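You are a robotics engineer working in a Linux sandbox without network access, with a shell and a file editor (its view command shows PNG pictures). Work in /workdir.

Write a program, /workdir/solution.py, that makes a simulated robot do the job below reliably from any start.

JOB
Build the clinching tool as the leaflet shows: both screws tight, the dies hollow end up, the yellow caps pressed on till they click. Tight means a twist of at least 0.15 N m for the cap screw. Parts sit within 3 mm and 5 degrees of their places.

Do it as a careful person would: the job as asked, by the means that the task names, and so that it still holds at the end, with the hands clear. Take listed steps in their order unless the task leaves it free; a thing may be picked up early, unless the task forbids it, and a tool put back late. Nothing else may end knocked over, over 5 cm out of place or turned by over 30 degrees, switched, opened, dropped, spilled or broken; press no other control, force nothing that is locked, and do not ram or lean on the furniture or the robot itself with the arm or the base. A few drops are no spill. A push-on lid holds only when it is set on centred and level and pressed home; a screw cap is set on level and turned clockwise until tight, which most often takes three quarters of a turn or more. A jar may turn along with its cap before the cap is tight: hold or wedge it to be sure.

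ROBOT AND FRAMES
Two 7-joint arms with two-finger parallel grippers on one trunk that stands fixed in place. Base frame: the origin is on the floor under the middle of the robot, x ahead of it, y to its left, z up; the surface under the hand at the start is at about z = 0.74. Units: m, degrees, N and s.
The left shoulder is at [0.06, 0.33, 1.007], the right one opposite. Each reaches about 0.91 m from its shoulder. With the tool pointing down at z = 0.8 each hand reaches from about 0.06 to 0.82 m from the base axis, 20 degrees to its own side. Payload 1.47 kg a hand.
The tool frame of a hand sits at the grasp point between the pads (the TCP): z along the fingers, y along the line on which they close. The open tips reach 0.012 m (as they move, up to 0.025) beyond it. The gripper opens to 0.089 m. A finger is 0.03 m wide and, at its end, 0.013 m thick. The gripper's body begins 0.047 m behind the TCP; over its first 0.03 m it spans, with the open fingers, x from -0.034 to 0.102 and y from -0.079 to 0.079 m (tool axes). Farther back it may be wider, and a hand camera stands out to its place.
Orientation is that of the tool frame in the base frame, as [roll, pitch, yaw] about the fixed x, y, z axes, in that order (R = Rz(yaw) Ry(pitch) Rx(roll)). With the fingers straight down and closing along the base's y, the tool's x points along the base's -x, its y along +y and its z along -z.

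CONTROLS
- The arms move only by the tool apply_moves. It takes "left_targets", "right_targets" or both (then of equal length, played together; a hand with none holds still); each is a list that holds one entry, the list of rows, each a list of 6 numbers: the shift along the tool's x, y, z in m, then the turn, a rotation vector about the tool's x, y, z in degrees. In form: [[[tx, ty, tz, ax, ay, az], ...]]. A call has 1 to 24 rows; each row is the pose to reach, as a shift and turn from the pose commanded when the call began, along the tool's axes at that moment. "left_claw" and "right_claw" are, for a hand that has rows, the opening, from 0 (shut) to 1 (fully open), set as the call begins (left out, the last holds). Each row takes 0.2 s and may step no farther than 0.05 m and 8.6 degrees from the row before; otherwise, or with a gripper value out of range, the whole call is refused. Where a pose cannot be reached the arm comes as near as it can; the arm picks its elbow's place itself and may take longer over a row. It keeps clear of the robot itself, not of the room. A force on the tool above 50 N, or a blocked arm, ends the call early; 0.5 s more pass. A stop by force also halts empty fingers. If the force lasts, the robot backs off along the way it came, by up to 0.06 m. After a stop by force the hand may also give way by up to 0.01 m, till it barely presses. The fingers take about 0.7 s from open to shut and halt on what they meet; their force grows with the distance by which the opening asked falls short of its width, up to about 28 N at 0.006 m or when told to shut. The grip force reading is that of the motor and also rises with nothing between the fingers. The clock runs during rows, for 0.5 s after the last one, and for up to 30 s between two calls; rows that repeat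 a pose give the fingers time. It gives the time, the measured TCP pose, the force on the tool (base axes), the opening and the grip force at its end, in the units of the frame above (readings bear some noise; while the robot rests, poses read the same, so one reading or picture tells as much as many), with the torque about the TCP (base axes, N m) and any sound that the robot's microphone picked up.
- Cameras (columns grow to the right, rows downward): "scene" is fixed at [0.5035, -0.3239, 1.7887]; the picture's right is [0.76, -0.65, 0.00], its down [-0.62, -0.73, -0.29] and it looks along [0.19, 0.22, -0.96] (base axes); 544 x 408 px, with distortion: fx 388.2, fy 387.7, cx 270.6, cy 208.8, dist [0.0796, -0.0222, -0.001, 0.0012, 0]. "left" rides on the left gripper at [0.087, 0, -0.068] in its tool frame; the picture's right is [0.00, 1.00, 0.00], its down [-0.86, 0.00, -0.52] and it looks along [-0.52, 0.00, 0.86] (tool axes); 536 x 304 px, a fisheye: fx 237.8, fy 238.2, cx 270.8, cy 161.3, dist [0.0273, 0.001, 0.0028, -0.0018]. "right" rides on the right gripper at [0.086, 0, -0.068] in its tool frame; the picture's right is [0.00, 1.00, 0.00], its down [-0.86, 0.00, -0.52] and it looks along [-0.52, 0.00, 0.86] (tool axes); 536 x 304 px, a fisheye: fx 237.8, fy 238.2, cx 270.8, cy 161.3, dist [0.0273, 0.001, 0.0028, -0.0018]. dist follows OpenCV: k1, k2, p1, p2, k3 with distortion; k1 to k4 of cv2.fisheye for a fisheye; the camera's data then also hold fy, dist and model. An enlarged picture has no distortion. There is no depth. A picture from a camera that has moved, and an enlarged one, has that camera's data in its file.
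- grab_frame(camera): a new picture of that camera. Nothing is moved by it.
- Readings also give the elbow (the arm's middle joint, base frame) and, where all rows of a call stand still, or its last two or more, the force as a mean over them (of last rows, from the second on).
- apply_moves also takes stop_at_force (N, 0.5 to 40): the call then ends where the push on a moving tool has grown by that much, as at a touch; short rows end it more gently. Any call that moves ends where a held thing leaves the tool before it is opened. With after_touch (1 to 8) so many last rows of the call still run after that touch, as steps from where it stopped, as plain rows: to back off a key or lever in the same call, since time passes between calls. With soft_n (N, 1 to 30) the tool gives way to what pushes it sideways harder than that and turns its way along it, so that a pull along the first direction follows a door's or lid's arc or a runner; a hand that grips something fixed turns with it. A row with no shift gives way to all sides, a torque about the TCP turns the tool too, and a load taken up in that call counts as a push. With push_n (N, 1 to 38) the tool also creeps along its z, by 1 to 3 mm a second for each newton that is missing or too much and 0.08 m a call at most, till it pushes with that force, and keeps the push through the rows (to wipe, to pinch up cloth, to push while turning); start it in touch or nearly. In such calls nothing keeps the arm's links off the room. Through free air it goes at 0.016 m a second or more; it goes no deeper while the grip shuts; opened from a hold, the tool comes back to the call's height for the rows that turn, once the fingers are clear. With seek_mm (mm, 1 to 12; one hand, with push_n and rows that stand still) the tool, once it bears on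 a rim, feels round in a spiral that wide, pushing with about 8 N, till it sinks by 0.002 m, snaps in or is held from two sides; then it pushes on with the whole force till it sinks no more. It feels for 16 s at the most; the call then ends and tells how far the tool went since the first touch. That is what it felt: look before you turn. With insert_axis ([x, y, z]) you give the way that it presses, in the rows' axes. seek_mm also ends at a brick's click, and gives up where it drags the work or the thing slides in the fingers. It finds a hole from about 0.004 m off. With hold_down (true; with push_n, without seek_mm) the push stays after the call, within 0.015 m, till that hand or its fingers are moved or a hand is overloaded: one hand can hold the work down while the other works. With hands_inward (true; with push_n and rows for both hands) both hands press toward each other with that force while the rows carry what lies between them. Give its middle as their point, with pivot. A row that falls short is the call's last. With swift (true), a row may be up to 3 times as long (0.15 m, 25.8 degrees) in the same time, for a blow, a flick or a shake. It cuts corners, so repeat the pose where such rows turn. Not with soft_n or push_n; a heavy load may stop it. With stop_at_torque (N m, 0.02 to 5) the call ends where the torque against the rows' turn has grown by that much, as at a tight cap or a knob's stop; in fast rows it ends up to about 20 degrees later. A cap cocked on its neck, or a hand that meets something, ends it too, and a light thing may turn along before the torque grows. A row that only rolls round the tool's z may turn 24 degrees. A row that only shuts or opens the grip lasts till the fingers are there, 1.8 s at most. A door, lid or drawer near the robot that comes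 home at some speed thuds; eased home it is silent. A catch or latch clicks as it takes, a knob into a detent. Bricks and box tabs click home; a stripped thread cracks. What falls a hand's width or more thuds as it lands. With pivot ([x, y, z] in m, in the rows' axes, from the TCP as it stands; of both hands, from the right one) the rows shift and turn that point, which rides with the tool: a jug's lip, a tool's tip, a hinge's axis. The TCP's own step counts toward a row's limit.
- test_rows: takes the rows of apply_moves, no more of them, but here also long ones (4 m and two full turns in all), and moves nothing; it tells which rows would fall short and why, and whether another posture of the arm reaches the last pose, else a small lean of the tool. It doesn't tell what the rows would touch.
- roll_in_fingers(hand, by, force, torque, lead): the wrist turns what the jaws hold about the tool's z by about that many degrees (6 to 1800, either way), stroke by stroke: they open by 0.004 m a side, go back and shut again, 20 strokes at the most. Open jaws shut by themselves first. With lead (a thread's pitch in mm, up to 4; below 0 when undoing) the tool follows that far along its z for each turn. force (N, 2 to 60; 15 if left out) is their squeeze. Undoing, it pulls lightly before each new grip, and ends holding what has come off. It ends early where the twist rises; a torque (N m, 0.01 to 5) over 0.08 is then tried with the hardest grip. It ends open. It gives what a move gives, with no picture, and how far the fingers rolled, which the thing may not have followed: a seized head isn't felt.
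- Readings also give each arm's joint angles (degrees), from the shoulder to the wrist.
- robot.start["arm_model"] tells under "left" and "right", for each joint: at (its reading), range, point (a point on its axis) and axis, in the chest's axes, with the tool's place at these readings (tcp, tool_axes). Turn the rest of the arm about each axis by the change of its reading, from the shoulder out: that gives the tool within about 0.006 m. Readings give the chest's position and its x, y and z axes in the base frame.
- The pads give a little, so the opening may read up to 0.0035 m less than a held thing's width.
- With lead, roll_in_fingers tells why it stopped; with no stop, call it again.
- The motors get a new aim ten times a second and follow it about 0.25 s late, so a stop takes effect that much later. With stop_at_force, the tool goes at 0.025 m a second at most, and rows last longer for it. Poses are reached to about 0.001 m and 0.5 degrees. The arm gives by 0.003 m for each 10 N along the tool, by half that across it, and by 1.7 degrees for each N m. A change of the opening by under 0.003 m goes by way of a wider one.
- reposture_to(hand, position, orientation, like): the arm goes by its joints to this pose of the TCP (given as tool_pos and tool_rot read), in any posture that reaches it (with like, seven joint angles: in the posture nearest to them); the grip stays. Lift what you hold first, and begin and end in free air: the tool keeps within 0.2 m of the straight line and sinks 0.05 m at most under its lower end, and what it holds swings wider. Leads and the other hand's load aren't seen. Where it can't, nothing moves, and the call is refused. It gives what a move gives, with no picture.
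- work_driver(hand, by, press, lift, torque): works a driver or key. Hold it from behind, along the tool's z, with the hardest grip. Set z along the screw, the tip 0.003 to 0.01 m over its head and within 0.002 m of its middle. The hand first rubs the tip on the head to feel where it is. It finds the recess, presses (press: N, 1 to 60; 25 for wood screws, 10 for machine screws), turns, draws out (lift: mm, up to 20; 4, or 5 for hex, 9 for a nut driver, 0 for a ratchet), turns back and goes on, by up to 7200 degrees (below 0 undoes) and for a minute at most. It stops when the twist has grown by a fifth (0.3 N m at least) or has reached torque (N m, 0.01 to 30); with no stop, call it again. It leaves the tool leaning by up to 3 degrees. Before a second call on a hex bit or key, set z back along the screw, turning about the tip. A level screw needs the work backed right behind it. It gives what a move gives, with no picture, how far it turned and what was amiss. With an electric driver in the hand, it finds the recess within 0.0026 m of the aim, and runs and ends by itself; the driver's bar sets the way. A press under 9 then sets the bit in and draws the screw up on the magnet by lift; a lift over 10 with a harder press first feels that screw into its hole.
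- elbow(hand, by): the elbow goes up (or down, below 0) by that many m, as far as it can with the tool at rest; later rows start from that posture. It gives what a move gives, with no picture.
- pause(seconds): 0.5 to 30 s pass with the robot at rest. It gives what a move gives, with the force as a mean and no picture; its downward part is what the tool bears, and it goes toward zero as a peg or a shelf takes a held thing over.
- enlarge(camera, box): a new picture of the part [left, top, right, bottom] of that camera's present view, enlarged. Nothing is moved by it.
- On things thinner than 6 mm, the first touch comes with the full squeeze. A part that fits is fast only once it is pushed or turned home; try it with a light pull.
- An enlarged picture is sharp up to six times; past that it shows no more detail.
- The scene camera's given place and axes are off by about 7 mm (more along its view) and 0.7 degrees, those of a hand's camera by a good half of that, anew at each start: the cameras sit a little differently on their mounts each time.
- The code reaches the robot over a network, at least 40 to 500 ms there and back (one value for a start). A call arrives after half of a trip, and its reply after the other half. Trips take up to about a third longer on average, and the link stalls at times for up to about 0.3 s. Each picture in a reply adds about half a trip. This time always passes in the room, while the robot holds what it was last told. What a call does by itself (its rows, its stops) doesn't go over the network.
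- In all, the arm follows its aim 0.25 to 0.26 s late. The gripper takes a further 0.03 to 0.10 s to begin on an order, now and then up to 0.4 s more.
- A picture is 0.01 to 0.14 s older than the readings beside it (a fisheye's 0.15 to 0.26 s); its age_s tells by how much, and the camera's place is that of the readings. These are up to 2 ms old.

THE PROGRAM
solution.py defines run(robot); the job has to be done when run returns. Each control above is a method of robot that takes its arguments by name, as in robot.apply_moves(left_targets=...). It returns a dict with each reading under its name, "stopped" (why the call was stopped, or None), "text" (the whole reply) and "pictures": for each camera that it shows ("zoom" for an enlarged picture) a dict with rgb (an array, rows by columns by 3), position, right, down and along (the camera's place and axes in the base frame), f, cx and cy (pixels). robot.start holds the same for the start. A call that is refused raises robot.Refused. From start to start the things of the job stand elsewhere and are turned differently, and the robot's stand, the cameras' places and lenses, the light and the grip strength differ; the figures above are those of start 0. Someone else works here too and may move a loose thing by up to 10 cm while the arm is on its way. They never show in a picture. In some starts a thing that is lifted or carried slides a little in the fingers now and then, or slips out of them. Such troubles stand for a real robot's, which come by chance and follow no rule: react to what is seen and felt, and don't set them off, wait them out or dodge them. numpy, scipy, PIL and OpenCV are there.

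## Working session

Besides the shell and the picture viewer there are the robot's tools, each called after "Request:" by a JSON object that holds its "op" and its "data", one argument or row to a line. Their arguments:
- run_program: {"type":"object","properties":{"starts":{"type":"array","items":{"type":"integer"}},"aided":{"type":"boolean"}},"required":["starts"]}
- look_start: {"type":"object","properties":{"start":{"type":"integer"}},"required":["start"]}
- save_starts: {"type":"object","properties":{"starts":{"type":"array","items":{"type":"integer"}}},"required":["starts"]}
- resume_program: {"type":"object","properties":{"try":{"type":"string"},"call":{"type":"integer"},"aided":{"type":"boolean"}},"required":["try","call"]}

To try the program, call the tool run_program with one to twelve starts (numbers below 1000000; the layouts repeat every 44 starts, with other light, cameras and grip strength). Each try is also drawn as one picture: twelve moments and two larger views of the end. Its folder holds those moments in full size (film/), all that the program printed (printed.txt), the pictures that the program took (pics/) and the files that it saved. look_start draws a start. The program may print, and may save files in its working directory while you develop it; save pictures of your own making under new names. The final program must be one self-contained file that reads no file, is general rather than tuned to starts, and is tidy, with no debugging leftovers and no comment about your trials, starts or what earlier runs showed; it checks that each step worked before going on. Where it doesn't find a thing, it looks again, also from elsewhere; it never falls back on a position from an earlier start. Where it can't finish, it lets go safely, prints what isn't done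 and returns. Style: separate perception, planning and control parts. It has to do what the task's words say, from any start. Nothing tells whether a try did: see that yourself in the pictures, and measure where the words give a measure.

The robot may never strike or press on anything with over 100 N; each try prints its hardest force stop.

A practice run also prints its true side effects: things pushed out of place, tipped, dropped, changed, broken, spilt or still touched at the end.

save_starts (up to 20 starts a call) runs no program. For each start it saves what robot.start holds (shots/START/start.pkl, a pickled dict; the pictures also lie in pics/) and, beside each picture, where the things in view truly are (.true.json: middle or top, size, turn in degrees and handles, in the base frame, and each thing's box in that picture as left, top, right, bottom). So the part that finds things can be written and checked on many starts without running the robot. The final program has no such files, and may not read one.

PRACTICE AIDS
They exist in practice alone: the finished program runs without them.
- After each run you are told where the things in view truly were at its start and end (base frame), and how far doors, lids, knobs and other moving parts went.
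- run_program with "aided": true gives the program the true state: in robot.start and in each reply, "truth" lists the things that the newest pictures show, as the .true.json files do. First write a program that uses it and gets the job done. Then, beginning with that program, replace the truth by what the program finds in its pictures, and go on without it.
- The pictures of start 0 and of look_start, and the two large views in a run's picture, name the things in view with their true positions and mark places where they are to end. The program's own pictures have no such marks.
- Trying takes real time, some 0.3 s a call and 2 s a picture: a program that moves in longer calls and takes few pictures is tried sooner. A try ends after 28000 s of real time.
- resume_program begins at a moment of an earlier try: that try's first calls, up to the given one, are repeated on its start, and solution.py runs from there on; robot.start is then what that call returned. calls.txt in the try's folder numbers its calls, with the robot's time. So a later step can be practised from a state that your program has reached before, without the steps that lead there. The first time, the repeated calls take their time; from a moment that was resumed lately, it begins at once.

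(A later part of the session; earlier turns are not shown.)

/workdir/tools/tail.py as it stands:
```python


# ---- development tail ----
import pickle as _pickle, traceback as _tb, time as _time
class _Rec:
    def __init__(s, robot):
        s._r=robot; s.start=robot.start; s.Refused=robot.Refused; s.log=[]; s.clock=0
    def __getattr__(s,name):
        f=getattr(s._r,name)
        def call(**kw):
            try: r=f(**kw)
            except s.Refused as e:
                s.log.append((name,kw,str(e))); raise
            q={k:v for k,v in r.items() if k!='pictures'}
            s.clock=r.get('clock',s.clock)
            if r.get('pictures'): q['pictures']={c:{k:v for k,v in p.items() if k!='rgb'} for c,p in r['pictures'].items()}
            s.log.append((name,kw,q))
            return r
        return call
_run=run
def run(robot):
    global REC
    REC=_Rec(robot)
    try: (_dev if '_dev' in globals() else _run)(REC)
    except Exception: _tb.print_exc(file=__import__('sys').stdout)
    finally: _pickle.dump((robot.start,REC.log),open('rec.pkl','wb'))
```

```bash
cd /workdir; ls; wc -l src/*.py; cat tools/build.sh; cat tools/trace.py; ls runs | tail -20
```

```text
__pycache__
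pics
runs
shots
solution.py
src
start0
tmp
tools
   273 src/a_geometry.py
   185 src/b_models.py
   572 src/c_perception.py
   109 src/d_bench.py
   381 src/e_planning.py
   207 src/f_arm.py
   150 src/g_eyes.py
   204 src/h_hands.py
    72 src/i_screws.py
   201 src/j_job.py
  2354 total
#!/bin/sh
# build.sh [extra dev file]
cat /workdir/src/*.py /workdir/tools/tail.py $1 > /workdir/solution.py
python3 -m py_compile /workdir/solution.py && echo built


# ---- development tracer ----
_TR=open('trace.txt','w')
def _t(*a):
    print('%4d %5.0f'%(len(REC.log),REC.clock),*a,file=_TR,flush=True)
def _d(a,b,basis=np.eye(3)):
    return 'd(%.1f %.1f %.1f)mm (%.1f %.1f %.1f)deg'%(*((origin(b)-origin(a))@basis*1000),*(rotation_vector(axes(b)@axes(a).T)@basis))
def _wrap(owner,name,post,pre=lambda *a,**k:None):
    f=getattr(owner,name) if not isinstance(owner,dict) else owner[name]
    def g(*a,**k):
        p=pre(*a,**k); t0=_time.process_time()
        r=f(*a,**k); m=post(r,p,*a,**k)
        if m: _t(name,m,'[%.1fs]'%(_time.process_time()-t0) if _time.process_time()-t0>3 else '')
        return r
    if isinstance(owner,dict): owner[name]=g
    else: setattr(owner,name,g)
def _desc(m,R):
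    if not np.isfinite(m.cost): return 'INF'
    pl=m.goal@m.grasp.tools
    return '%s c%.1f %s w%.0f b%.0f lean%.0f/%.0f spin%.0f/%.0f'%('LR'[m.arm],m.cost,'seat' if m.seated else 'stage%s T%.0f'%(origin(m.goal)[:2].round(2),tilt(m.goal)),m.grasp.widths*1000,m.grasp.bearings*1000,angle(z_axis(m.pick),-UP),angle(z_axis(pl),-UP),R[m.arm].wrist(m.pick)[1],R[m.arm].wrist(pl)[1])
_G=globals()
for _n in('plan_move','plan_key'): _wrap(_G,_n,lambda r,p,R,b,t,*a:t.kind.name+' '+_desc(r,R))
_wrap(Bench,'discover',lambda r,p,s,k,v,*h:k.name+(' none' if r is None else ' %s T%.0f q%.2f'%(r.centre.round(4),tilt(r.pose),quality(r,v,s.others(r)))) if r is None or r.doubtful or len(v)<15 else None)
_wrap(Bench,'track',lambda r,p,s,t,v:'%s %s q%.2f %s'%(t.kind.name,r,quality(t,v,s.others(t)),_d(p,t.pose)),lambda s,t,v:t.pose)
_wrap(_G,'fit_in_hand',lambda r,p,t,v,o:'q%.2f %s'%(r,_d(p,t.pose,axes(v.tool))),lambda t,v,o:t.pose)
_wrap(Bench,'find_on_seat',lambda r,p,s,k,seat,v,*i:k.name+(' none' if r is None else ' q%.2f %s'%(quality(r,v,s.others(*i)),_d(seat,r.pose))))
_wrap(Hands,'lower',lambda r,p,s,a,h,st:'short %.1f calls %d F%s %s'%(r*1000,len(REC.log)-p,a.force,a.sounds),lambda *a:len(REC.log))
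_wrap(Arm,'feel',lambda r,p,a,*f:_d(p,a.tool),lambda a,*f:a.tool)
_wrap(Arm,'can_follow',lambda r,p,a,*x:None if r else 'NO')
_wrap(Screwing,'run_down',lambda r,p,s,t,z:'calls %d'%(len(REC.log)-p),lambda *a:len(REC.log))
_wrap(Screwing,'stroke',lambda r,p,s,a,t:'%s calls %d peak %.2f'%(r,len(REC.log)-p,max(q[a.side+'_ft_torque'][2] for n,k,q in REC.log[p:] if n=='apply_moves')),lambda *a:len(REC.log))
_wrap(Job,'recover',lambda r,p,s,t:'done',lambda s,t:_t('TROUBLE',t))
_wrap(Eyes,'take_stock',lambda r,p,s:'%d things'%len(s.bench.things))
_wrap(_G,'plan_drag',lambda r,p,R,b,t:t.kind.name+' '+_desc(r,R)+('' if r.goal is None else ' '+_d(t.pose,r.goal)))
_wrap(_G,'find_obstacle',lambda r,p,R,b,t,*a:r.kind.name+(' itself' if r is t else ''))
_wrap(Hands,'aim_by_touch',lambda r,p,s,a,g,h:_d(inverse(p),inverse(a.grip),axes(inverse(a.load.pose))),lambda s,a,g,h:a.grip)
_wrap(Arm,'back_out',lambda r,p,a,h:_d(p,a.tool),lambda a,h:a.tool)
021_start0
021_start1
021_start12
021_start13
021_start14
021_start2
021_start7
021_start9
022_start3
022_start4
022_start5
022_start8
023_start11
023_start16
023_start18
023_start3
024_start17
024_start18
024_start19
024_start5
```

```bash
cd /workdir; cat src/a_geometry.py src/b_models.py
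```

```text
"""Builds the clinching tool with two arms and their hand cameras.

The file has five parts: geometry, models of the things, perception, planning and control.
Lengths are in metres and angles in degrees. A pose is a 4 x 4 matrix in the base frame, and
most functions also take stacks of poses.
"""
from dataclasses import dataclass, field
from functools import cached_property, lru_cache, partial

import cv2
import numpy as np
from scipy.linalg import block_diag
from scipy.spatial.transform import Rotation

# ======================================================================================
# Geometry
# ======================================================================================

UP = np.array([0.0, 0.0, 1.0])


def rotation(vectors):
    """Rotation matrices of rotation vectors given in degrees."""
    vectors = np.array(vectors, float)
    matrices = Rotation.from_rotvec(vectors.reshape(-1, 3), degrees=True).as_matrix()
    return matrices.reshape(vectors.shape[:-1] + (3, 3))


def rotation_vector(matrices):
    vectors = Rotation.from_matrix(matrices.reshape(-1, 3, 3)).as_rotvec(degrees=True)
    return vectors.reshape(matrices.shape[:-1])


def frame(position=(0, 0, 0), axes=np.eye(3)):
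    position, axes = np.asarray(position, float), np.asarray(axes, float)
    pose = np.zeros(np.broadcast_shapes(position.shape[:-1], axes.shape[:-2]) + (4, 4))
    pose[..., :3, :3], pose[..., :3, 3], pose[..., 3, 3] = axes, position, 1
    return pose


def turn(axis, degrees):
    """Poses that only turn about 'x', 'y' or 'z'."""
    return frame(axes=rotation(np.multiply.outer(degrees, np.eye(3)["xyz".index(axis)])))


def origin(pose):
    return pose[..., :3, 3]


def axes(pose):
    return pose[..., :3, :3]


def z_axis(pose):
    return pose[..., :3, 2]


def inverse(pose):
    back = axes(pose).swapaxes(-1, -2)
    return frame(-(back @ origin(pose)[..., None])[..., 0], back)


def mapped(pose, points):
    """Points given in a pose's own axes, in the frame that the pose is given in."""
    points = np.asarray(points, float)
    if points.ndim == 1:
        return axes(pose) @ points + origin(pose)
    return points @ axes(pose).swapaxes(-1, -2) + origin(pose)[..., None, :]


def shifted(pose, shift):
    return frame(origin(pose) + shift, axes(pose))


def twisted(pose, twist, about):
    """A pose shifted by twist[:3] and turned by twist[3:] about a point."""
    spin = rotation(twist[..., 3:])
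    return frame(about + twist[..., :3] + spin @ (origin(pose) - about), spin @ axes(pose))


def unit(vectors):
    return vectors / (np.linalg.norm(vectors, axis=-1, keepdims=True) + 1e-12)


def angle(a, b):
    return np.degrees(np.arccos(np.clip(np.sum(unit(a) * unit(b), -1), -1, 1)))


def tilt(pose):
    return angle(z_axis(pose), UP)


def swing(a, b):
    """Rotation vectors of the shortest turns that take direction a to direction b."""
    return unit(np.cross(a, b)) * angle(a, b)[..., None]


def heading(vectors):
    return np.degrees(np.arctan2(vectors[..., 1], vectors[..., 0]))


def wrapped(degrees):
    return (degrees + 180) % 360 - 180


def ticks(length, spacing, least=1):
    """Evenly spread fractions of a length, about a spacing apart."""
    count = max(least, round(length / spacing))
    return (np.arange(count) + 0.5) / count


def circle(radius, spacing):
    """Unit vectors round the z axis."""
    phase = 2 * np.pi * ticks(2 * np.pi * radius, spacing, 14)
    return np.stack([np.cos(phase), np.sin(phase), 0 * phase], 1)


def rows_of(*columns):
    """Samples as one array of (sample, quantity, xyz)."""
    return np.stack(np.broadcast_arrays(*columns), 1)


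class Box:
    """A solid between two corners, optionally moved as a whole."""

    def __init__(self, low, high, pose=frame(), rounding=0.0):
        self.half, self.rounding = np.abs(np.subtract(high, low)) / 2, rounding
        self.pose = pose @ frame(np.add(low, high) / 2)
        self.back = inverse(self.pose)
        signs = np.array([[x, y, z] for x in (-1, 1) for y in (-1, 1) for z in (-1, 1)])
        self.hull = mapped(self.pose, signs * self.half)

    def _placed(self, samples):
        samples = np.concatenate(samples) @ axes(self.pose).T
        samples[:, 0] += origin(self.pose)
        return samples

    def creases(self, spacing):
        """Samples of the edges: place, direction and the normals of the two faces."""
        samples = []
        for i in range(3):
            along, first, second = np.roll(np.eye(3), -i, 0)
            run = np.outer(2 * ticks(2 * self.half[i], spacing) - 1, along)
            samples += [rows_of((run + a + b) * self.half, along, a, b)
                        for a in (first, -first) for b in (second, -second)]
        return self._placed(samples)

    def skin(self, spacing):
        """Samples of the faces: place and normal."""
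        samples = []
        for i in range(3):
            normal, first, second = np.roll(np.eye(3), -i, 0)
            u, v = np.meshgrid(*(2 * ticks(2 * self.half @ side, spacing) - 1 for side in (first, second)))
            sheet = np.outer(u, first) + np.outer(v, second)
            samples += [rows_of((sheet + n) * self.half, n) for n in (normal, -normal)]
        return self._placed(samples)

    def depth(self, points):
        return np.min(self.half - abs(mapped(self.back, points)), -1)

    def crossing(self, points, eye, shrink):
        """Where the lines from the points to the eye enter and leave the solid."""
        points = mapped(self.back, points)
        rays = mapped(self.back, eye) - points + 1e-12
        ends = (np.array([[[-1]], [[1]]]) * (self.half - shrink) - points) / rays
        return ends.min(0).max(1), ends.max(0).min(1)


class Cylinder:
    """A solid round a line that is parallel to z."""

    rounding = 0.0

    def __init__(self, radius, bottom, top, x=0.0, bevel=0.00015):
        self.radius, self.bottom, self.top, self.bevel = radius, bottom, top, bevel
        self.foot = np.array([x, 0.0, 0.0])
        self.hull = np.concatenate([self._ring(z, circle(radius, 0.006)) for z in (bottom, top)])

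    def _ring(self, z, outward):
        return self.foot + z * UP + self.radius * outward

    def _heights(self, spacing):
        return self.bottom + (self.top - self.bottom) * ticks(self.top - self.bottom, spacing)

    def creases(self, spacing):
        out = circle(self.radius, spacing)
        return np.concatenate([rows_of(self._ring(z, out) - self.bevel * (out + face), np.cross(UP, out), out, face)
                               for z, face in ((self.bottom, -UP), (self.top, UP))])

    def flanks(self, spacing):
        """Points of the axis, each with a signed radius: the side on which its outline lies."""
        return [[*(self.foot + z * UP), side * self.radius] for z in self._heights(spacing) for side in (-1, 1)]

    def skin(self, spacing):
        out = circle(self.radius, spacing)
        wall = [rows_of(self._ring(z, out), out) for z in self._heights(spacing)]
        ends = [rows_of(self._ring(z, 0.8 * out), face) for z, face in ((self.bottom, -UP), (self.top, UP))]
        return np.concatenate(wall + ends)

    def depth(self, points):
        aside = np.linalg.norm((points - self.foot)[:, :2], axis=1)
        return np.minimum.reduce([self.radius - aside, points[:, 2] - self.bottom, self.top - points[:, 2]])

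    def crossing(self, points, eye, shrink):
        rays = eye - points + 1e-12
        flat, off = rays[:, :2], (points - self.foot)[:, :2]
        a, b = np.sum(flat * flat, 1), np.sum(flat * off, 1)
        root = np.sqrt(np.maximum(b * b - a * (np.sum(off * off, 1) - (self.radius - shrink) ** 2), 0))
        ends = (np.array([[self.bottom + shrink], [self.top - shrink]]) - points[:, 2]) / rays[:, 2]
        return np.maximum((-b - root) / a, ends.min(0)), np.minimum((-b + root) / a, ends.max(0))


class Shape:
    """Solids, and the rims of holes in them: (radius, x, z, +1 if it opens upward or -1)."""

    def __init__(self, solids, rims=()):
        self.solids, self.rims = solids, rims
        self.hull = np.concatenate([solid.hull for solid in solids])
        self.centre = (self.hull.min(0) + self.hull.max(0)) / 2
        self.radius = np.linalg.norm(self.hull - self.centre, axis=1).max()
        self.spacing = spacing = max(self.radius / 20, 0.0015)
        creases = [solid.creases(spacing) for solid in solids]
        rounding = np.repeat([solid.rounding for solid in solids], [len(samples) for samples in creases])
        for radius, x, z, facing in rims:
            out = circle(radius, spacing)
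            creases.append(rows_of([x, 0, z] + radius * out, np.cross(UP, out), facing * UP, facing * UP))
        self.creases = np.concatenate(creases)
        self.rounding = np.pad(rounding, (0, len(self.creases) - len(rounding)))
        flanks = [row for solid in solids if isinstance(solid, Cylinder) for row in solid.flanks(spacing)]
        self.flanks = np.reshape(flanks, (-1, 4))
        self._coarse = max(self.radius / 18, 0.003)

    @cached_property
    def skin(self):
        return np.concatenate([solid.skin(self._coarse) for solid in self.solids])

    @cached_property
    def cloud(self):
        """Points all over the surface, for keeping clear of it."""
        return np.concatenate([self.skin[:, 0]] + [s.creases(self._coarse)[:, 0] for s in self.solids])

    def outline(self, eyes, every=1):
        """The edges as seen from each eye: places, directions and whether they face it."""
        creases, rounding, flanks = self.creases[::every], self.rounding[::every, None], self.flanks[::every]
        places = creases[:, 0] - rounding * (creases[:, 2] + creases[:, 3])
        first, second = (eyes @ creases[:, k].T > np.sum(creases[:, k] * places, 1) for k in (2, 3))
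        places, facing = np.broadcast_to(places, (len(eyes), *places.shape)), first | second
        if rounding.any():      # a rounded edge shows only where the line of sight grazes it
            out = unit(np.cross(creases[:, 1], eyes[:, None] - places))
            places = places + rounding * out * np.sign(np.sum(out * (creases[:, 2] + creases[:, 3]), -1, keepdims=True))
            facing &= ~(first & second & (rounding[:, 0] > 0))
        toward = (eyes[:, None] - flanks[:, :3]) * [1, 1, 0]
        reach = np.linalg.norm(toward, axis=-1, keepdims=True) + 1e-9
        sine = np.minimum(np.abs(flanks[:, 3:]) / reach, 1)
        aside = toward[..., [1, 0, 2]] * [-1, 1, 0] * np.sqrt(1 - sine ** 2) * np.sign(flanks[:, 3:])
        sides = flanks[:, :3] + (toward * sine + aside) * np.abs(flanks[:, 3:]) / reach
        directions = np.concatenate([creases[:, 1], np.tile(UP, (len(flanks), 1))])
        return np.concatenate([places, sides], 1), directions, np.concatenate([facing, sine[..., 0] < 0.7], 1)

    def encloses(self, points, depth):
        within = np.max([solid.depth(points) for solid in self.solids], 0) > depth
        for radius, x, _, _ in self.rims:
            within &= np.hypot(points[:, 0] - x, points[:, 1]) > radius + 3 * depth
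        return within

    def hides(self, points, eye):
        hidden = np.zeros(len(points), bool)
        for solid in self.solids:
            enter, leave = solid.crossing(points, eye, 0.0002 + 0.35 * solid.rounding)
            hidden |= (leave > np.maximum(enter, 0) + 1e-9) & (enter < 1)
        return hidden


# ======================================================================================
# Models of the things
# ======================================================================================

TABLE, GREY, BEIGE, YELLOW, BLUE, RED = range(6)
TABLE_HEIGHT = 0.74


def slab(length, width, bottom, top, x=0.0, y=0.0):
    return Box((x - length / 2, y - width / 2, bottom), (x + length / 2, y + width / 2, top))


def bores(radius, xs, *faces):
    return [(radius, x, z, facing) for x in xs for z, facing in faces]


def both(x):
    return -x, x


@dataclass(eq=False)
class Hold:
    """A stretch along the z of any of the frames, on which pads that close along its y can bear."""
    width: float
    bottom: float
    top: float
    frames: np.ndarray = field(default_factory=lambda: frame()[None])
    flat: bool = False


def by_the_ends(radius, length):
    return Hold(length, -radius, radius, frame(length / 2 * UP) @ turn("x", [90, -90]), flat=True)


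@dataclass(eq=False)
class Kind:
    """A sort of thing. Its own z points up as it sits in the finished tool."""
    name: str
    shape: Shape
    colours: tuple
    period: int = 180           # the turn about its own z that leaves it the same; 0 if it is round
    count: int = 1
    bare: float = -np.inf       # below this height it is bare steel, whatever its colour
    deck: Box = None            # the solid on whose top other things may come to lie
    rolls: tuple = (0,)         # the turns about its own x at which it can rest
    stages: tuple = ()          # and those at which it may be set down for a new grip
    holds: tuple = ()           # none if it is fixed to the bench
    weight: float = 0.0
    balance: float = 0.0        # the height of its centre of gravity

    @cached_property
    def coat(self):
        """The samples of its skin that have its colour."""
        return self.shape.skin[self.shape.skin[:, 0, 2] >= self.bare]


@dataclass(eq=False)
class Thing:
    kind: Kind
    pose: np.ndarray
    fitted: bool = False        # it is in its place in the tool
    doubtful: bool = False      # it wants a closer look

    @property
    def centre(self):
        return mapped(self.pose, self.kind.shape.centre)

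    @property
    def hull(self):
        return mapped(self.pose, self.kind.shape.hull)

    @property
    def loose(self):
        return bool(self.kind.holds) and not self.fitted


BASE_TOP, BLOCK_TOP = 0.025, 0.043
SCREW_X, DIE_X, PILLAR_X = 0.040, 0.014, 0.084
THREAD_PITCH, THREAD_DEPTH, SCREW_LENGTH = 0.00125, 0.0057, 0.032

BASE_SLAB, BLOCK_SLAB, PLATE_SLAB = slab(0.23, 0.11, 0.003, BASE_TOP), slab(0.108, 0.04, 0, 0.018), slab(0.208, 0.044, 0, 0.016)
RACK_SLAB, REST_FOOT = slab(0.24, 0.05, 0.003, 0.018), slab(0.149, 0.069, 0, 0.0037)

BASE = Kind("base", Shape(
    [slab(0.28, 0.12, 0, 0.003), BASE_SLAB] + [slab(0.08, 0.008, BASE_TOP, 0.031, y=y) for y in both(0.0244)],
    bores(0.0081, both(PILLAR_X), (BASE_TOP, 1)) + bores(0.004, both(SCREW_X), (BASE_TOP, 1))),
    (GREY,), deck=BASE_SLAB)
LEAFLET = Kind("leaflet", Shape(
    [slab(0.42, 0.19, 0, 0.003),
     Box((-0.21, 0, 0), (0.21, 0.003, 0.305), frame((0, -0.0965, 0.0015)) @ turn("x", -30))]),
    (BEIGE, GREY), period=360)
RACK = Kind("rack", Shape([slab(0.272, 0.046, 0, 0.003), RACK_SLAB]), (BEIGE,), deck=RACK_SLAB)
REST = Kind("rest", Shape([REST_FOOT] + [slab(0.0155, 0.0655, 0.0037, 0.0256, x) for x in both(0.056)]),
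            (BEIGE,), deck=REST_FOOT)
HOLDER = Kind("key holder", Shape([slab(0.0635, 0.0353, 0, 0.003), slab(0.0318, 0.0318, 0.003, 0.0495)], bores(0.0042, [0], (0.0495, 1))), (BEIGE,))

KEY = Kind("hex key", Shape([Cylinder(0.0031, 0, 0.1155),
                             Box((-0.0415, -0.009, 0.1155), (0.0415, 0.009, 0.1335), rounding=0.004)]),
           (RED,), bare=0.115, rolls=(0, 90, 180), stages=(90,), weight=1.0, balance=0.118,
           holds=(Hold(0.018, 0.118, 0.133, frame(np.outer([-0.008, 0, 0.008], [1, 0, 0])), flat=True),
                  Hold(0.006, 0.02, 0.11, turn("z", [90]))))
BLOCK = Kind("die block", Shape(
    [BLOCK_SLAB], bores(0.0044, both(SCREW_X), (0, -1), (0.018, 1)) + bores(0.0083, both(DIE_X), (0, -1), (0.018, 1))),
    (GREY,), deck=BLOCK_SLAB, rolls=(0, 90), stages=(0, 45), weight=4.9, balance=0.009,
    holds=(Hold(0.04, 0, 0.018, flat=True), Hold(0.018, -0.02, 0.02, frame(0.009 * UP) @ turn("x", [90, -90]), flat=True)))
SCREW = Kind("cap screw", Shape([Cylinder(0.0038, 0, 0.024, bevel=0.0005), Cylinder(0.0065, 0.024, 0.032)],
                                bores(0.0036, [0], (0.032, 1))),
             (GREY,), 0, 2, rolls=(0, 35, 83, 180), stages=(0, 83), weight=0.15, balance=0.02,
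             holds=(Hold(0.013, 0.024, 0.032), Hold(0.0076, 0, 0.022),
                    Hold(0.033, -0.004, 0.004, frame((0.002, 0, 0.016)) @ turn("y", -7) @ turn("x", [90, -90]))))
DIE = Kind("die", Shape([Cylinder(0.008, 0, 0.03)], bores(0.0045, [0], (0.03, 1))),
           (YELLOW, BEIGE), 0, 2, rolls=(0, 90, 180), stages=(0, 90), weight=0.5, balance=0.015,
           holds=(Hold(0.016, 0, 0.03), by_the_ends(0.008, 0.03)))
PILLAR = Kind("pillar", Shape([Cylinder(0.008, 0, 0.02), Cylinder(0.016, 0.02, 0.025), Cylinder(0.008, 0.025, 0.0965),
                               Cylinder(0.005, 0.103, 0.104)]),
              (GREY,), 0, 2, rolls=(0, 96), stages=(0, 96), weight=2.0, balance=0.045,
              holds=(Hold(0.016, 0.026, 0.096), Hold(0.016, 0, 0.019)))
SPRING = Kind("spring", Shape([Cylinder(0.0155, 0, 0.044)], bores(0.0086, [0], (0, -1), (0.044, 1))),
              (BLUE,), 0, 2, rolls=(0, 90), stages=(0, 90), weight=0.5, balance=0.022,
              holds=(Hold(0.031, 0, 0.044), by_the_ends(0.0155, 0.044)))
PLATE = Kind("punch plate", Shape(
    [PLATE_SLAB, Cylinder(0.011, 0.016, 0.046)]
    + [Cylinder(0.0053, -0.006, 0, x) for x in both(DIE_X)] + [Cylinder(0.0025, -0.014, -0.006, x) for x in both(DIE_X)],
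    bores(0.0085, both(PILLAR_X), (0, -1), (0.016, 1))),
    (GREY,), deck=PLATE_SLAB, rolls=(0, 36, 90, 111, 180), stages=(36, 150), weight=4.6, balance=0.011,
    holds=(Hold(0.044, 0, 0.016, flat=True), Hold(0.022, 0.016, 0.046, turn("z", np.arange(0, 180, 30))),
           Hold(0.016, -0.022, 0.022, frame((0.04, 0, 0.008)) @ turn("x", [90, -90]), flat=True)))
CAP = Kind("yellow cap", Shape([Cylinder(0.013, 0, 0.0195)], bores(0.008, [0], (0, -1))),
           (YELLOW,), 0, 2, rolls=(0, 90, 180), stages=(0, 90), weight=0.1, balance=0.011,
           holds=(Hold(0.026, 0, 0.0195), by_the_ends(0.013, 0.0195)))

# Large and plainly coloured things come first, so that they explain their pixels away.
KINDS = RACK, REST, HOLDER, KEY, PLATE, BLOCK, SPRING, PILLAR, CAP, DIE, SCREW


@dataclass(eq=False)
class Step:
    """One picture of the leaflet: where a kind goes, in the axes of the base."""
    kind: Kind
    xs: tuple
    height: float               # of the part's own origin when it has been put in
    entry: float                # how far above that it first meets what guides it
    push: float                 # the force that takes it home
    slack: float = 0.0          # it may be let go this far short, and drops the rest
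    clicks: bool = False
    roomy: bool = False         # it cannot jam, so where it stops early it bears on the rim


STEPS = (
    Step(BLOCK, (0,), BASE_TOP, 0.006, 6),
    Step(SCREW, both(SCREW_X), BLOCK_TOP - 0.024 + THREAD_DEPTH, 0.0183, 5, slack=0.013, roomy=True),
    Step(DIE, both(DIE_X), BASE_TOP, 0.018, 12),
    Step(PILLAR, both(PILLAR_X), BASE_TOP - 0.02, 0.02, 12),
    Step(SPRING, both(PILLAR_X), 0.03, 0.079, 5, slack=0.02),
    Step(PLATE, (0,), 0.074, 0.035, 6),
    Step(CAP, both(PILLAR_X), 0.094, 0.015, 14, clicks=True))
KEY_RETURN = Step(KEY, (0,), 0.004, 0.0455, 4, slack=0.01, roomy=True)      # in the axes of its holder


# The gripper, in the tool's axes.
FULL_GAP, PAD_WIDTH, PAD_LENGTH = 0.0889, 0.03, 0.04
CAMERA_PLACE = np.array([0.0865, 0.0, -0.0678])


def fingertip(gap):
    """How far the tips reach beyond the TCP at an opening."""
    return np.sqrt(0.055 ** 2 - (gap / 2 - 0.0089) ** 2) - 0.03


@lru_cache(maxsize=None)
def gripper(gap):
    half, tip = gap / 2, fingertip(gap)
    fingers = [Box((-0.015, s * half, tip - PAD_LENGTH), (0.015, s * (half + 0.013), tip)) for s in both(1)]
    knuckles = [Box((-0.016, s * half, -0.047), (0.016, s * (half + 0.033), tip - PAD_LENGTH)) for s in both(1)]
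    body = [slab(0.072, 0.11, -0.16, -0.047), slab(0.016, 0.162, -0.09, -0.045), slab(0.09, 0.09, -0.3, -0.16),
            slab(0.057, 0.04, -0.122, -0.08, x=-0.0285)]
    camera = [slab(0.085, 0.036, -0.13, -0.06, x=0.0725)]
    return fingers + knuckles + body + camera


@lru_cache(maxsize=None)
def gripper_in_view(gap):
    return Kind("gripper", Shape(gripper(gap)[:6]), (GREY,))
```

```bash
cd /workdir; sed -n 1,300p src/c_perception.py
```

```text
# ======================================================================================
# Perception: fits the models' edges to the pictures of the hand cameras
# ======================================================================================

TABLE_TINT = np.array([0.856, 1.0, 0.882], np.float32)      # the bench's green under white light
POSSIBLE, LIKELY, SURE = 0.28, 0.36, 0.64                   # qualities of a fit


def grown(mask, by):
    return cv2.dilate(np.uint8(mask), np.ones((2 * by + 1,) * 2, np.uint8)) > 0


def closed(mask, by):
    return ~grown(~grown(mask, by), by)


class Camera:
    """What has been learnt about one hand's camera."""

    def __init__(self):
        self.mount = frame()        # its true pose, seen from its stated one
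        self.balance = None         # gains that take out its colour cast


class View:
    """An enlarged picture, with the pose and opening of the hand that took it."""

    def __init__(self, picture, camera, tool, gap):
        self.camera, self.tool = camera, tool
        self.focal, self.middle = picture["f"], np.array([picture["cx"], picture["cy"]])
        left, _, right = np.linalg.svd(np.stack([picture[k] for k in ("right", "down", "along")], 1))
        self.stated = frame(mapped(tool, CAMERA_PLACE), left @ right)
        self.fingers = Thing(gripper_in_view(round(gap, 3)), tool)
        self.image = cv2.GaussianBlur(np.asarray(picture["rgb"], np.float32), (0, 0), 0.8)
        self.size = np.array(self.image.shape[1::-1])
        self._fields = {}
        if camera.balance is None:
            camera.balance = TABLE_TINT / self._table_colour()

    @property
    def pose(self):
        return self.stated @ self.camera.mount

    def project(self, points):
        seen = mapped(inverse(self.pose), points)
        return seen[..., :2] / np.maximum(seen[..., 2:], 1e-3) * self.focal + self.middle

    def contains(self, pixels, margin=3):
        return np.all((pixels >= margin) & (pixels < self.size - 1 - margin), -1)

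    def at(self, layer, pixels):
        index = np.clip(pixels + 0.5, 0, self.size - 1).astype(np.int32)
        return layer[index[..., 1], index[..., 0]]

    def on_plane(self, pixels, height):
        rays = np.c_[(pixels - self.middle) / self.focal, np.ones(len(pixels))] @ axes(self.pose).T
        return origin(self.pose) + rays * (height - self.pose[2, 3]) / np.minimum(rays[:, 2:], -1e-3)

    def footprint(self, height):
        """What a coarse grid of pixels shows of a level."""
        return self.on_plane(np.indices((40, 30)).reshape(2, -1).T * self.size / [39, 29], height)

    def _table_colour(self):
        x, y = np.meshgrid(np.arange(0.45, 0.85, 0.01), np.arange(-0.45, 0.45, 0.01))
        pixels = self.project(np.c_[x.ravel(), y.ravel(), np.full(x.size, TABLE_HEIGHT)])
        colours = self.at(self.image, pixels[self.contains(pixels)]) + 1
        green = colours[:, 1] / (colours[:, 0] + colours[:, 2])
        colour = np.median(colours[green > np.median(green)], 0)
        return colour / colour[1]

    @cached_property
    def labels(self):
        """The colour class of every pixel."""
        red, green, blue = cv2.split(np.log(self.image * self.camera.balance + 6))
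        warm, cool = red - green, blue - green
        labels = np.full(warm.shape, GREY, np.uint8)
        labels[(warm < -0.065) & (cool < -0.045)] = TABLE
        labels[(warm > 0) & (warm - cool > 0.085)] = BEIGE
        labels[(cool < -0.45) & (warm > -0.15)] = YELLOW
        labels[(cool > 0.18) & (cool - warm > 0.35)] = BLUE
        labels[(warm > 0.6) & (cool > -0.5)] = RED
        return labels

    @cached_property
    def edges(self):
        """Thin edges: how sure each is, and the cosine and sine of twice its normal's angle."""
        shade = np.sqrt(self.image + 10) * 20
        dx, dy = (cv2.Sobel(shade, cv2.CV_32F, *order, scale=1 / 8) for order in ((1, 0), (0, 1)))
        cosine, sine = np.mean(dx * dx - dy * dy, 2), np.mean(2 * dx * dy, 2)
        power = np.hypot(cosine, sine) + 1e-6
        normal = np.arctan2(sine, cosine) / 2
        rows, columns = np.indices(power.shape, np.float32)
        beside = [cv2.remap(power, columns + s * np.cos(normal), rows + s * np.sin(normal), cv2.INTER_LINEAR)
                  for s in both(1)]
        floor = max(2.0, 5 * np.sqrt(np.median(power)))
        sure = np.where((power > np.maximum(*beside)) & (power > floor ** 2 / 4), power / (power + floor ** 2), 0)
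        return np.dstack([sure, sure * cosine / power, sure * sine / power]).astype(np.float32)

    def field(self, blur):
        """The edges' directions, smeared so that a near miss still scores."""
        if blur not in self._fields:
            self._fields[blur] = cv2.GaussianBlur(self.edges[..., 1:], (0, 0), blur) * np.float32(2.3 * blur)
        return self._fields[blur]

    def silhouette(self, things, grow=0, above=0.0):
        """The pixels covered by those solids of some things that reach above a height."""
        mask = np.zeros(self.image.shape[:2], np.uint8)
        for thing in things:
            for hull in (mapped(thing.pose, solid.hull) for solid in thing.kind.shape.solids):
                if hull[:, 2].max() > above:
                    corners = np.clip(self.project(hull), -20000, 20000)
                    cv2.fillConvexPoly(mask, cv2.convexHull(np.round(corners).astype(np.int32)), 1)
        return grown(mask, grow)

    def drawing(self, things, grow):
        """The pixels near the visible edges of some things."""
        mask = np.zeros(self.image.shape[:2], np.uint8)
        for thing in things:
            points, pixels, normals = self.outline(thing, [])
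            dash = 0.6 * thing.kind.shape.spacing * self.focal / np.linalg.norm(points - origin(self.pose), axis=1, keepdims=True)
            along = dash * normals[:, ::-1] * [-1, 1]
            cv2.polylines(mask, np.round(np.stack([pixels - along, pixels + along], 1)).astype(np.int32), False, 1)
        return grown(mask, grow)

    def beyond(self, outline):
        """The pixels that look past the bench."""
        pixels = np.indices(self.size[::-1] // 4)[::-1].reshape(2, -1).T * 4
        coarse = inside(outline, self.on_plane(pixels, TABLE_HEIGHT)).reshape(self.size[::-1] // 4) < 0.005
        return cv2.resize(np.uint8(coarse), self.size.tolist()) > 0

    def sees(self, points, things):
        """Which points are in the picture and hidden neither by the things nor by the fingers."""
        seen = self.contains(self.project(points))
        eye, middle = origin(self.pose), points.mean(0)
        spread = np.linalg.norm(points - middle, axis=1).max()
        for thing in [self.fingers, *things]:
            along = np.clip((thing.centre - middle) @ (eye - middle) / np.sum((eye - middle) ** 2), 0, 1)
            if np.linalg.norm(thing.centre - middle - along * (eye - middle)) < thing.kind.shape.radius + spread:
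                back = inverse(thing.pose)
                seen[seen] = ~thing.kind.shape.hides(mapped(back, points[seen]), mapped(back, eye))
        return seen

    def outline(self, thing, others):
        """The visible edge points of a thing, their pixels, and the edges' normals there."""
        eye = mapped(inverse(thing.pose), origin(self.pose))
        points, directions, facing = thing.kind.shape.outline(eye[None])
        points, directions = mapped(thing.pose, points[0]), directions @ axes(thing.pose).T
        keep = facing[0] & (np.abs(angle(directions, points - origin(self.pose)) - 90) < 75)
        if keep.any():
            keep[keep] = self.sees(points[keep], [thing, *others])
        pixels = self.project(points[keep])
        along = unit(self.project(points[keep] + 1e-4 * directions[keep]) - pixels)
        return points[keep], pixels, along[:, ::-1] * [-1, 1]

    def nearest_edges(self, pixels, normals, reach):
        """How far along each normal the likeliest edge lies, and how sure that edge is."""
        steps = np.arange(-reach - 1, reach + 1.1, 0.5)
        lines = pixels[:, None] + steps[:, None] * normals[:, None]
        along = normals[:, None, ::-1] * [-1, 1]
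        profile = sum(cv2.remap(self.image, (lines + k * along).astype(np.float32), None, cv2.INTER_LINEAR,
                                borderMode=cv2.BORDER_REPLICATE) for k in (-1.5, 0, 1.5)) / 3
        slope = np.linalg.norm(profile[:, 2:] - profile[:, :-2], axis=2)
        before, here, after, steps = slope[:, :-2], slope[:, 1:-1], slope[:, 2:], steps[2:-2]
        merit = ((here >= before) & (here > after)) * np.sqrt(here) * np.exp(-0.5 * (steps / (0.8 * reach)) ** 2)
        best = np.arange(len(pixels)), merit.argmax(1)
        bend = np.minimum(before[best] - 2 * here[best] + after[best], -1e-6)
        offsets = steps[best[1]] + np.clip(0.25 * (before[best] - after[best]) / bend, -0.5, 0.5)
        return offsets, (merit[best] > 0) * here[best] ** 2 / (here[best] ** 2 + 3.5 ** 2)


def rough_scores(kind, poses, views, blur, samples=60):
    """How well each of many poses matches the pictures' edges, with nothing taken as hidden."""
    every = max(1, (len(kind.shape.creases) + len(kind.shape.flanks)) // samples) | 1
    total, count = np.zeros(len(poses)), np.zeros(len(poses))
    centres = mapped(poses, kind.shape.centre)
    for view in views:
        margin = -0.5 * kind.shape.radius * view.focal / np.linalg.norm(centres.mean(0) - origin(view.pose))
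        within = np.flatnonzero(view.contains(view.project(centres), margin))
        for chunk in np.array_split(within, len(within) // 1000 + 1):
            local = inverse(view.pose) @ poses[chunk]
            points, directions, facing = kind.shape.outline(origin(inverse(local)), every)
            points, directions = mapped(local, points), directions @ axes(local).swapaxes(1, 2)
            flat = points[..., :2] / np.maximum(points[..., 2:], 1e-3)
            dx, dy = np.moveaxis(directions[..., :2] - flat * directions[..., 2:], -1, 0)
            pixels = flat * view.focal + view.middle
            facing &= view.contains(pixels)
            cosine, sine = np.moveaxis(view.at(view.field(blur), pixels), -1, 0)
            agree = (cosine * (dy * dy - dx * dx) - sine * 2 * dx * dy) / (dx * dx + dy * dy + 0.02)
            total[chunk] += np.sum(np.minimum(agree, 1) * facing, 1)
            count[chunk] += facing.sum(1)
    return total / (count + 0.2 * samples)


def climb(thing, views, spread, count, blurs):
    """Moves a thing to the best of random nearby poses, in ever smaller steps."""
    chance = np.random.default_rng(0)
    for step, blur in enumerate(blurs):
        twists = chance.normal(size=(count, 6)) * spread * 0.6 ** step
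        twists[0] = 0
        poses = twisted(thing.pose, twists, thing.centre)
        thing.pose = poses[np.argmax(rough_scores(thing.kind, poses, views, blur, 100))]


def refine(thing, views, others, spread, reaches, about=None):
    """Fits a thing's pose to the edges. It is expected within the spread (three shifts and three turns, along
    the axes of a frame and about its origin) of where it was. Returns the information that the edges hold on it."""
    about = frame(thing.centre) if about is None else about
    weight = np.kron(np.eye(2), axes(about)) / np.asarray(spread)
    # One more unknown for each picture: with its bevels, a loose part may look a little larger or smaller.
    prior = block_diag(weight @ weight.T, np.eye(len(views)) / (0.001 if thing.kind.holds else 1e-7) ** 2)
    moved, information = np.zeros(len(prior)), np.zeros_like(prior)
    for reach in reaches:
        slopes, offsets, sure, pivot = [], [], [], origin(about) + moved[:3]
        for view, own in zip(views, np.eye(len(views))):
            points, pixels, normals = view.outline(thing, others)
            if len(points):
                seen = mapped(inverse(view.pose), points)
                pull = np.c_[normals, -np.sum(normals * seen[:, :2], 1) / seen[:, 2]] * view.focal / seen[:, 2:]
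                pull = pull @ axes(view.pose).T
                growth = np.sum(pull * (points - thing.centre), 1) / thing.kind.shape.radius
                slopes.append(np.c_[pull, np.radians(np.cross(points - pivot, pull)), np.outer(growth, own)])
                for found, values in zip((offsets, sure), view.nearest_edges(pixels, normals, reach)):
                    found.append(values)
        if not slopes:
            break
        slopes, offsets, sure = map(np.concatenate, (slopes, offsets, sure))
        step = np.zeros(len(prior))
        for scale in np.array([3, 2, 1, 1, 1]) * max(0.35, reach / 6):
            trust = sure / (1 + ((offsets - slopes @ step) / scale) ** 2)
            information = slopes.T @ (slopes * trust[:, None])
            step = np.linalg.solve(information + prior, slopes.T @ (trust * offsets) - prior @ moved)
        thing.pose = twisted(thing.pose, step[:6], pivot)
        moved[:6] += step[:6]
    return information[:6, :6]


def support(thing, views, others):
    """From 0 to 1, how well the pictures bear a thing out; and the share of its edges that they show."""
    shape, found, tinted = thing.kind.shape, [], []
    colours = thing.kind.colours[:1 if thing.kind.holds else None]
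    skin, bare = mapped(thing.pose, shape.skin[:, 0]), shape.skin[:, 0, 2] < thing.kind.bare
    for view in views:
        points, pixels, normals = view.outline(thing, others)
        if len(points):
            slack = max(1.0, 0.0004 * view.focal / np.linalg.norm(thing.centre - origin(view.pose)))
            doubled = np.stack([normals[:, 0] ** 2 - normals[:, 1] ** 2, 2 * normals[:, 0] * normals[:, 1]], 1)
            near = view.at(view.edges, pixels[:, None] + np.linspace(-slack, slack, 5)[:, None] * normals[:, None])
            agree = np.sum(near[..., 1:] * doubled[:, None], -1)
            found.extend(np.max(np.where(agree > 0.6 * near[..., 0], near[..., 0], 0), 1))
            keep = angle(shape.skin[:, 1] @ axes(thing.pose).T, origin(view.pose) - skin) < 70
            keep[keep] = view.sees(skin[keep], [thing, *others])
            labels = view.at(view.labels, view.project(skin[keep]))
            right = np.where(bare[keep], labels == GREY, np.isin(labels, colours))
            tinted.extend(right + 0.4 * (labels == TABLE) * (GREY in colours))      # steel mirrors the bench
    shown = len(found) / len(shape.creases)
    if shown < 0.12 or not tinted:
        return 0.0, 0.0
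    return float(np.mean(found) * min(1, np.mean(tinted) / 0.55)), shown


def quality(thing, views, others):
    return support(thing, views, others)[0]


def possibility(thing, others):
    """1 for a pose in the open, down to 0 for one that is sunk in the bench or in other things."""
    skin = mapped(thing.pose, thing.kind.shape.skin[:, 0])
    sunk = skin[:, 2] < TABLE_HEIGHT - 0.002
    for other in others:
        if np.linalg.norm(other.centre - thing.centre) < other.kind.shape.radius + thing.kind.shape.radius:
            sunk |= other.kind.shape.encloses(mapped(inverse(other.pose), skin), 0.0015)
    return np.clip(1.1 - 4 * sunk.mean(), 0, 1)


def evidence(thing, views, others):
    """Like the quality, but of two fits that are borne out the one that explains more edges has more."""
    score, shown = support(thing, views, others)
    return score * shown ** 0.25 * possibility(thing, others)


def refit(thing, views, others, seeds, about=None):
    """The best of the fits from several seeds, and its quality. A seed is a pose, the spread round it
    and a handicap that says how unlikely it is. The likeliest comes first."""
    results = []
    for pose, spread, handicap in seeds:
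        seen = Thing(thing.kind, pose)
        refine(seen, views, others, spread, (10, 6, 3, 2), about)
        results.append((quality(seen, views, others) + 0.04 - handicap, seen))
        if results[0][0] > SURE + 0.1:
            break
    return ranked(results)[0]


def isolation(thing, views, others, outline):
    """1 for a thing with nothing but the bench and known things round it, less if it is part of something else."""
    strange = []
    for view in views:
        width = int(0.012 * view.focal / np.linalg.norm(thing.centre - origin(view.pose)))
        halo = view.silhouette([thing], width + 2) & ~view.silhouette([thing, view.fingers, *others], 2 + width // 4)
        over_bench = inside(outline, view.on_plane(np.argwhere(halo)[:, ::-1], TABLE_HEIGHT)) > 0
```

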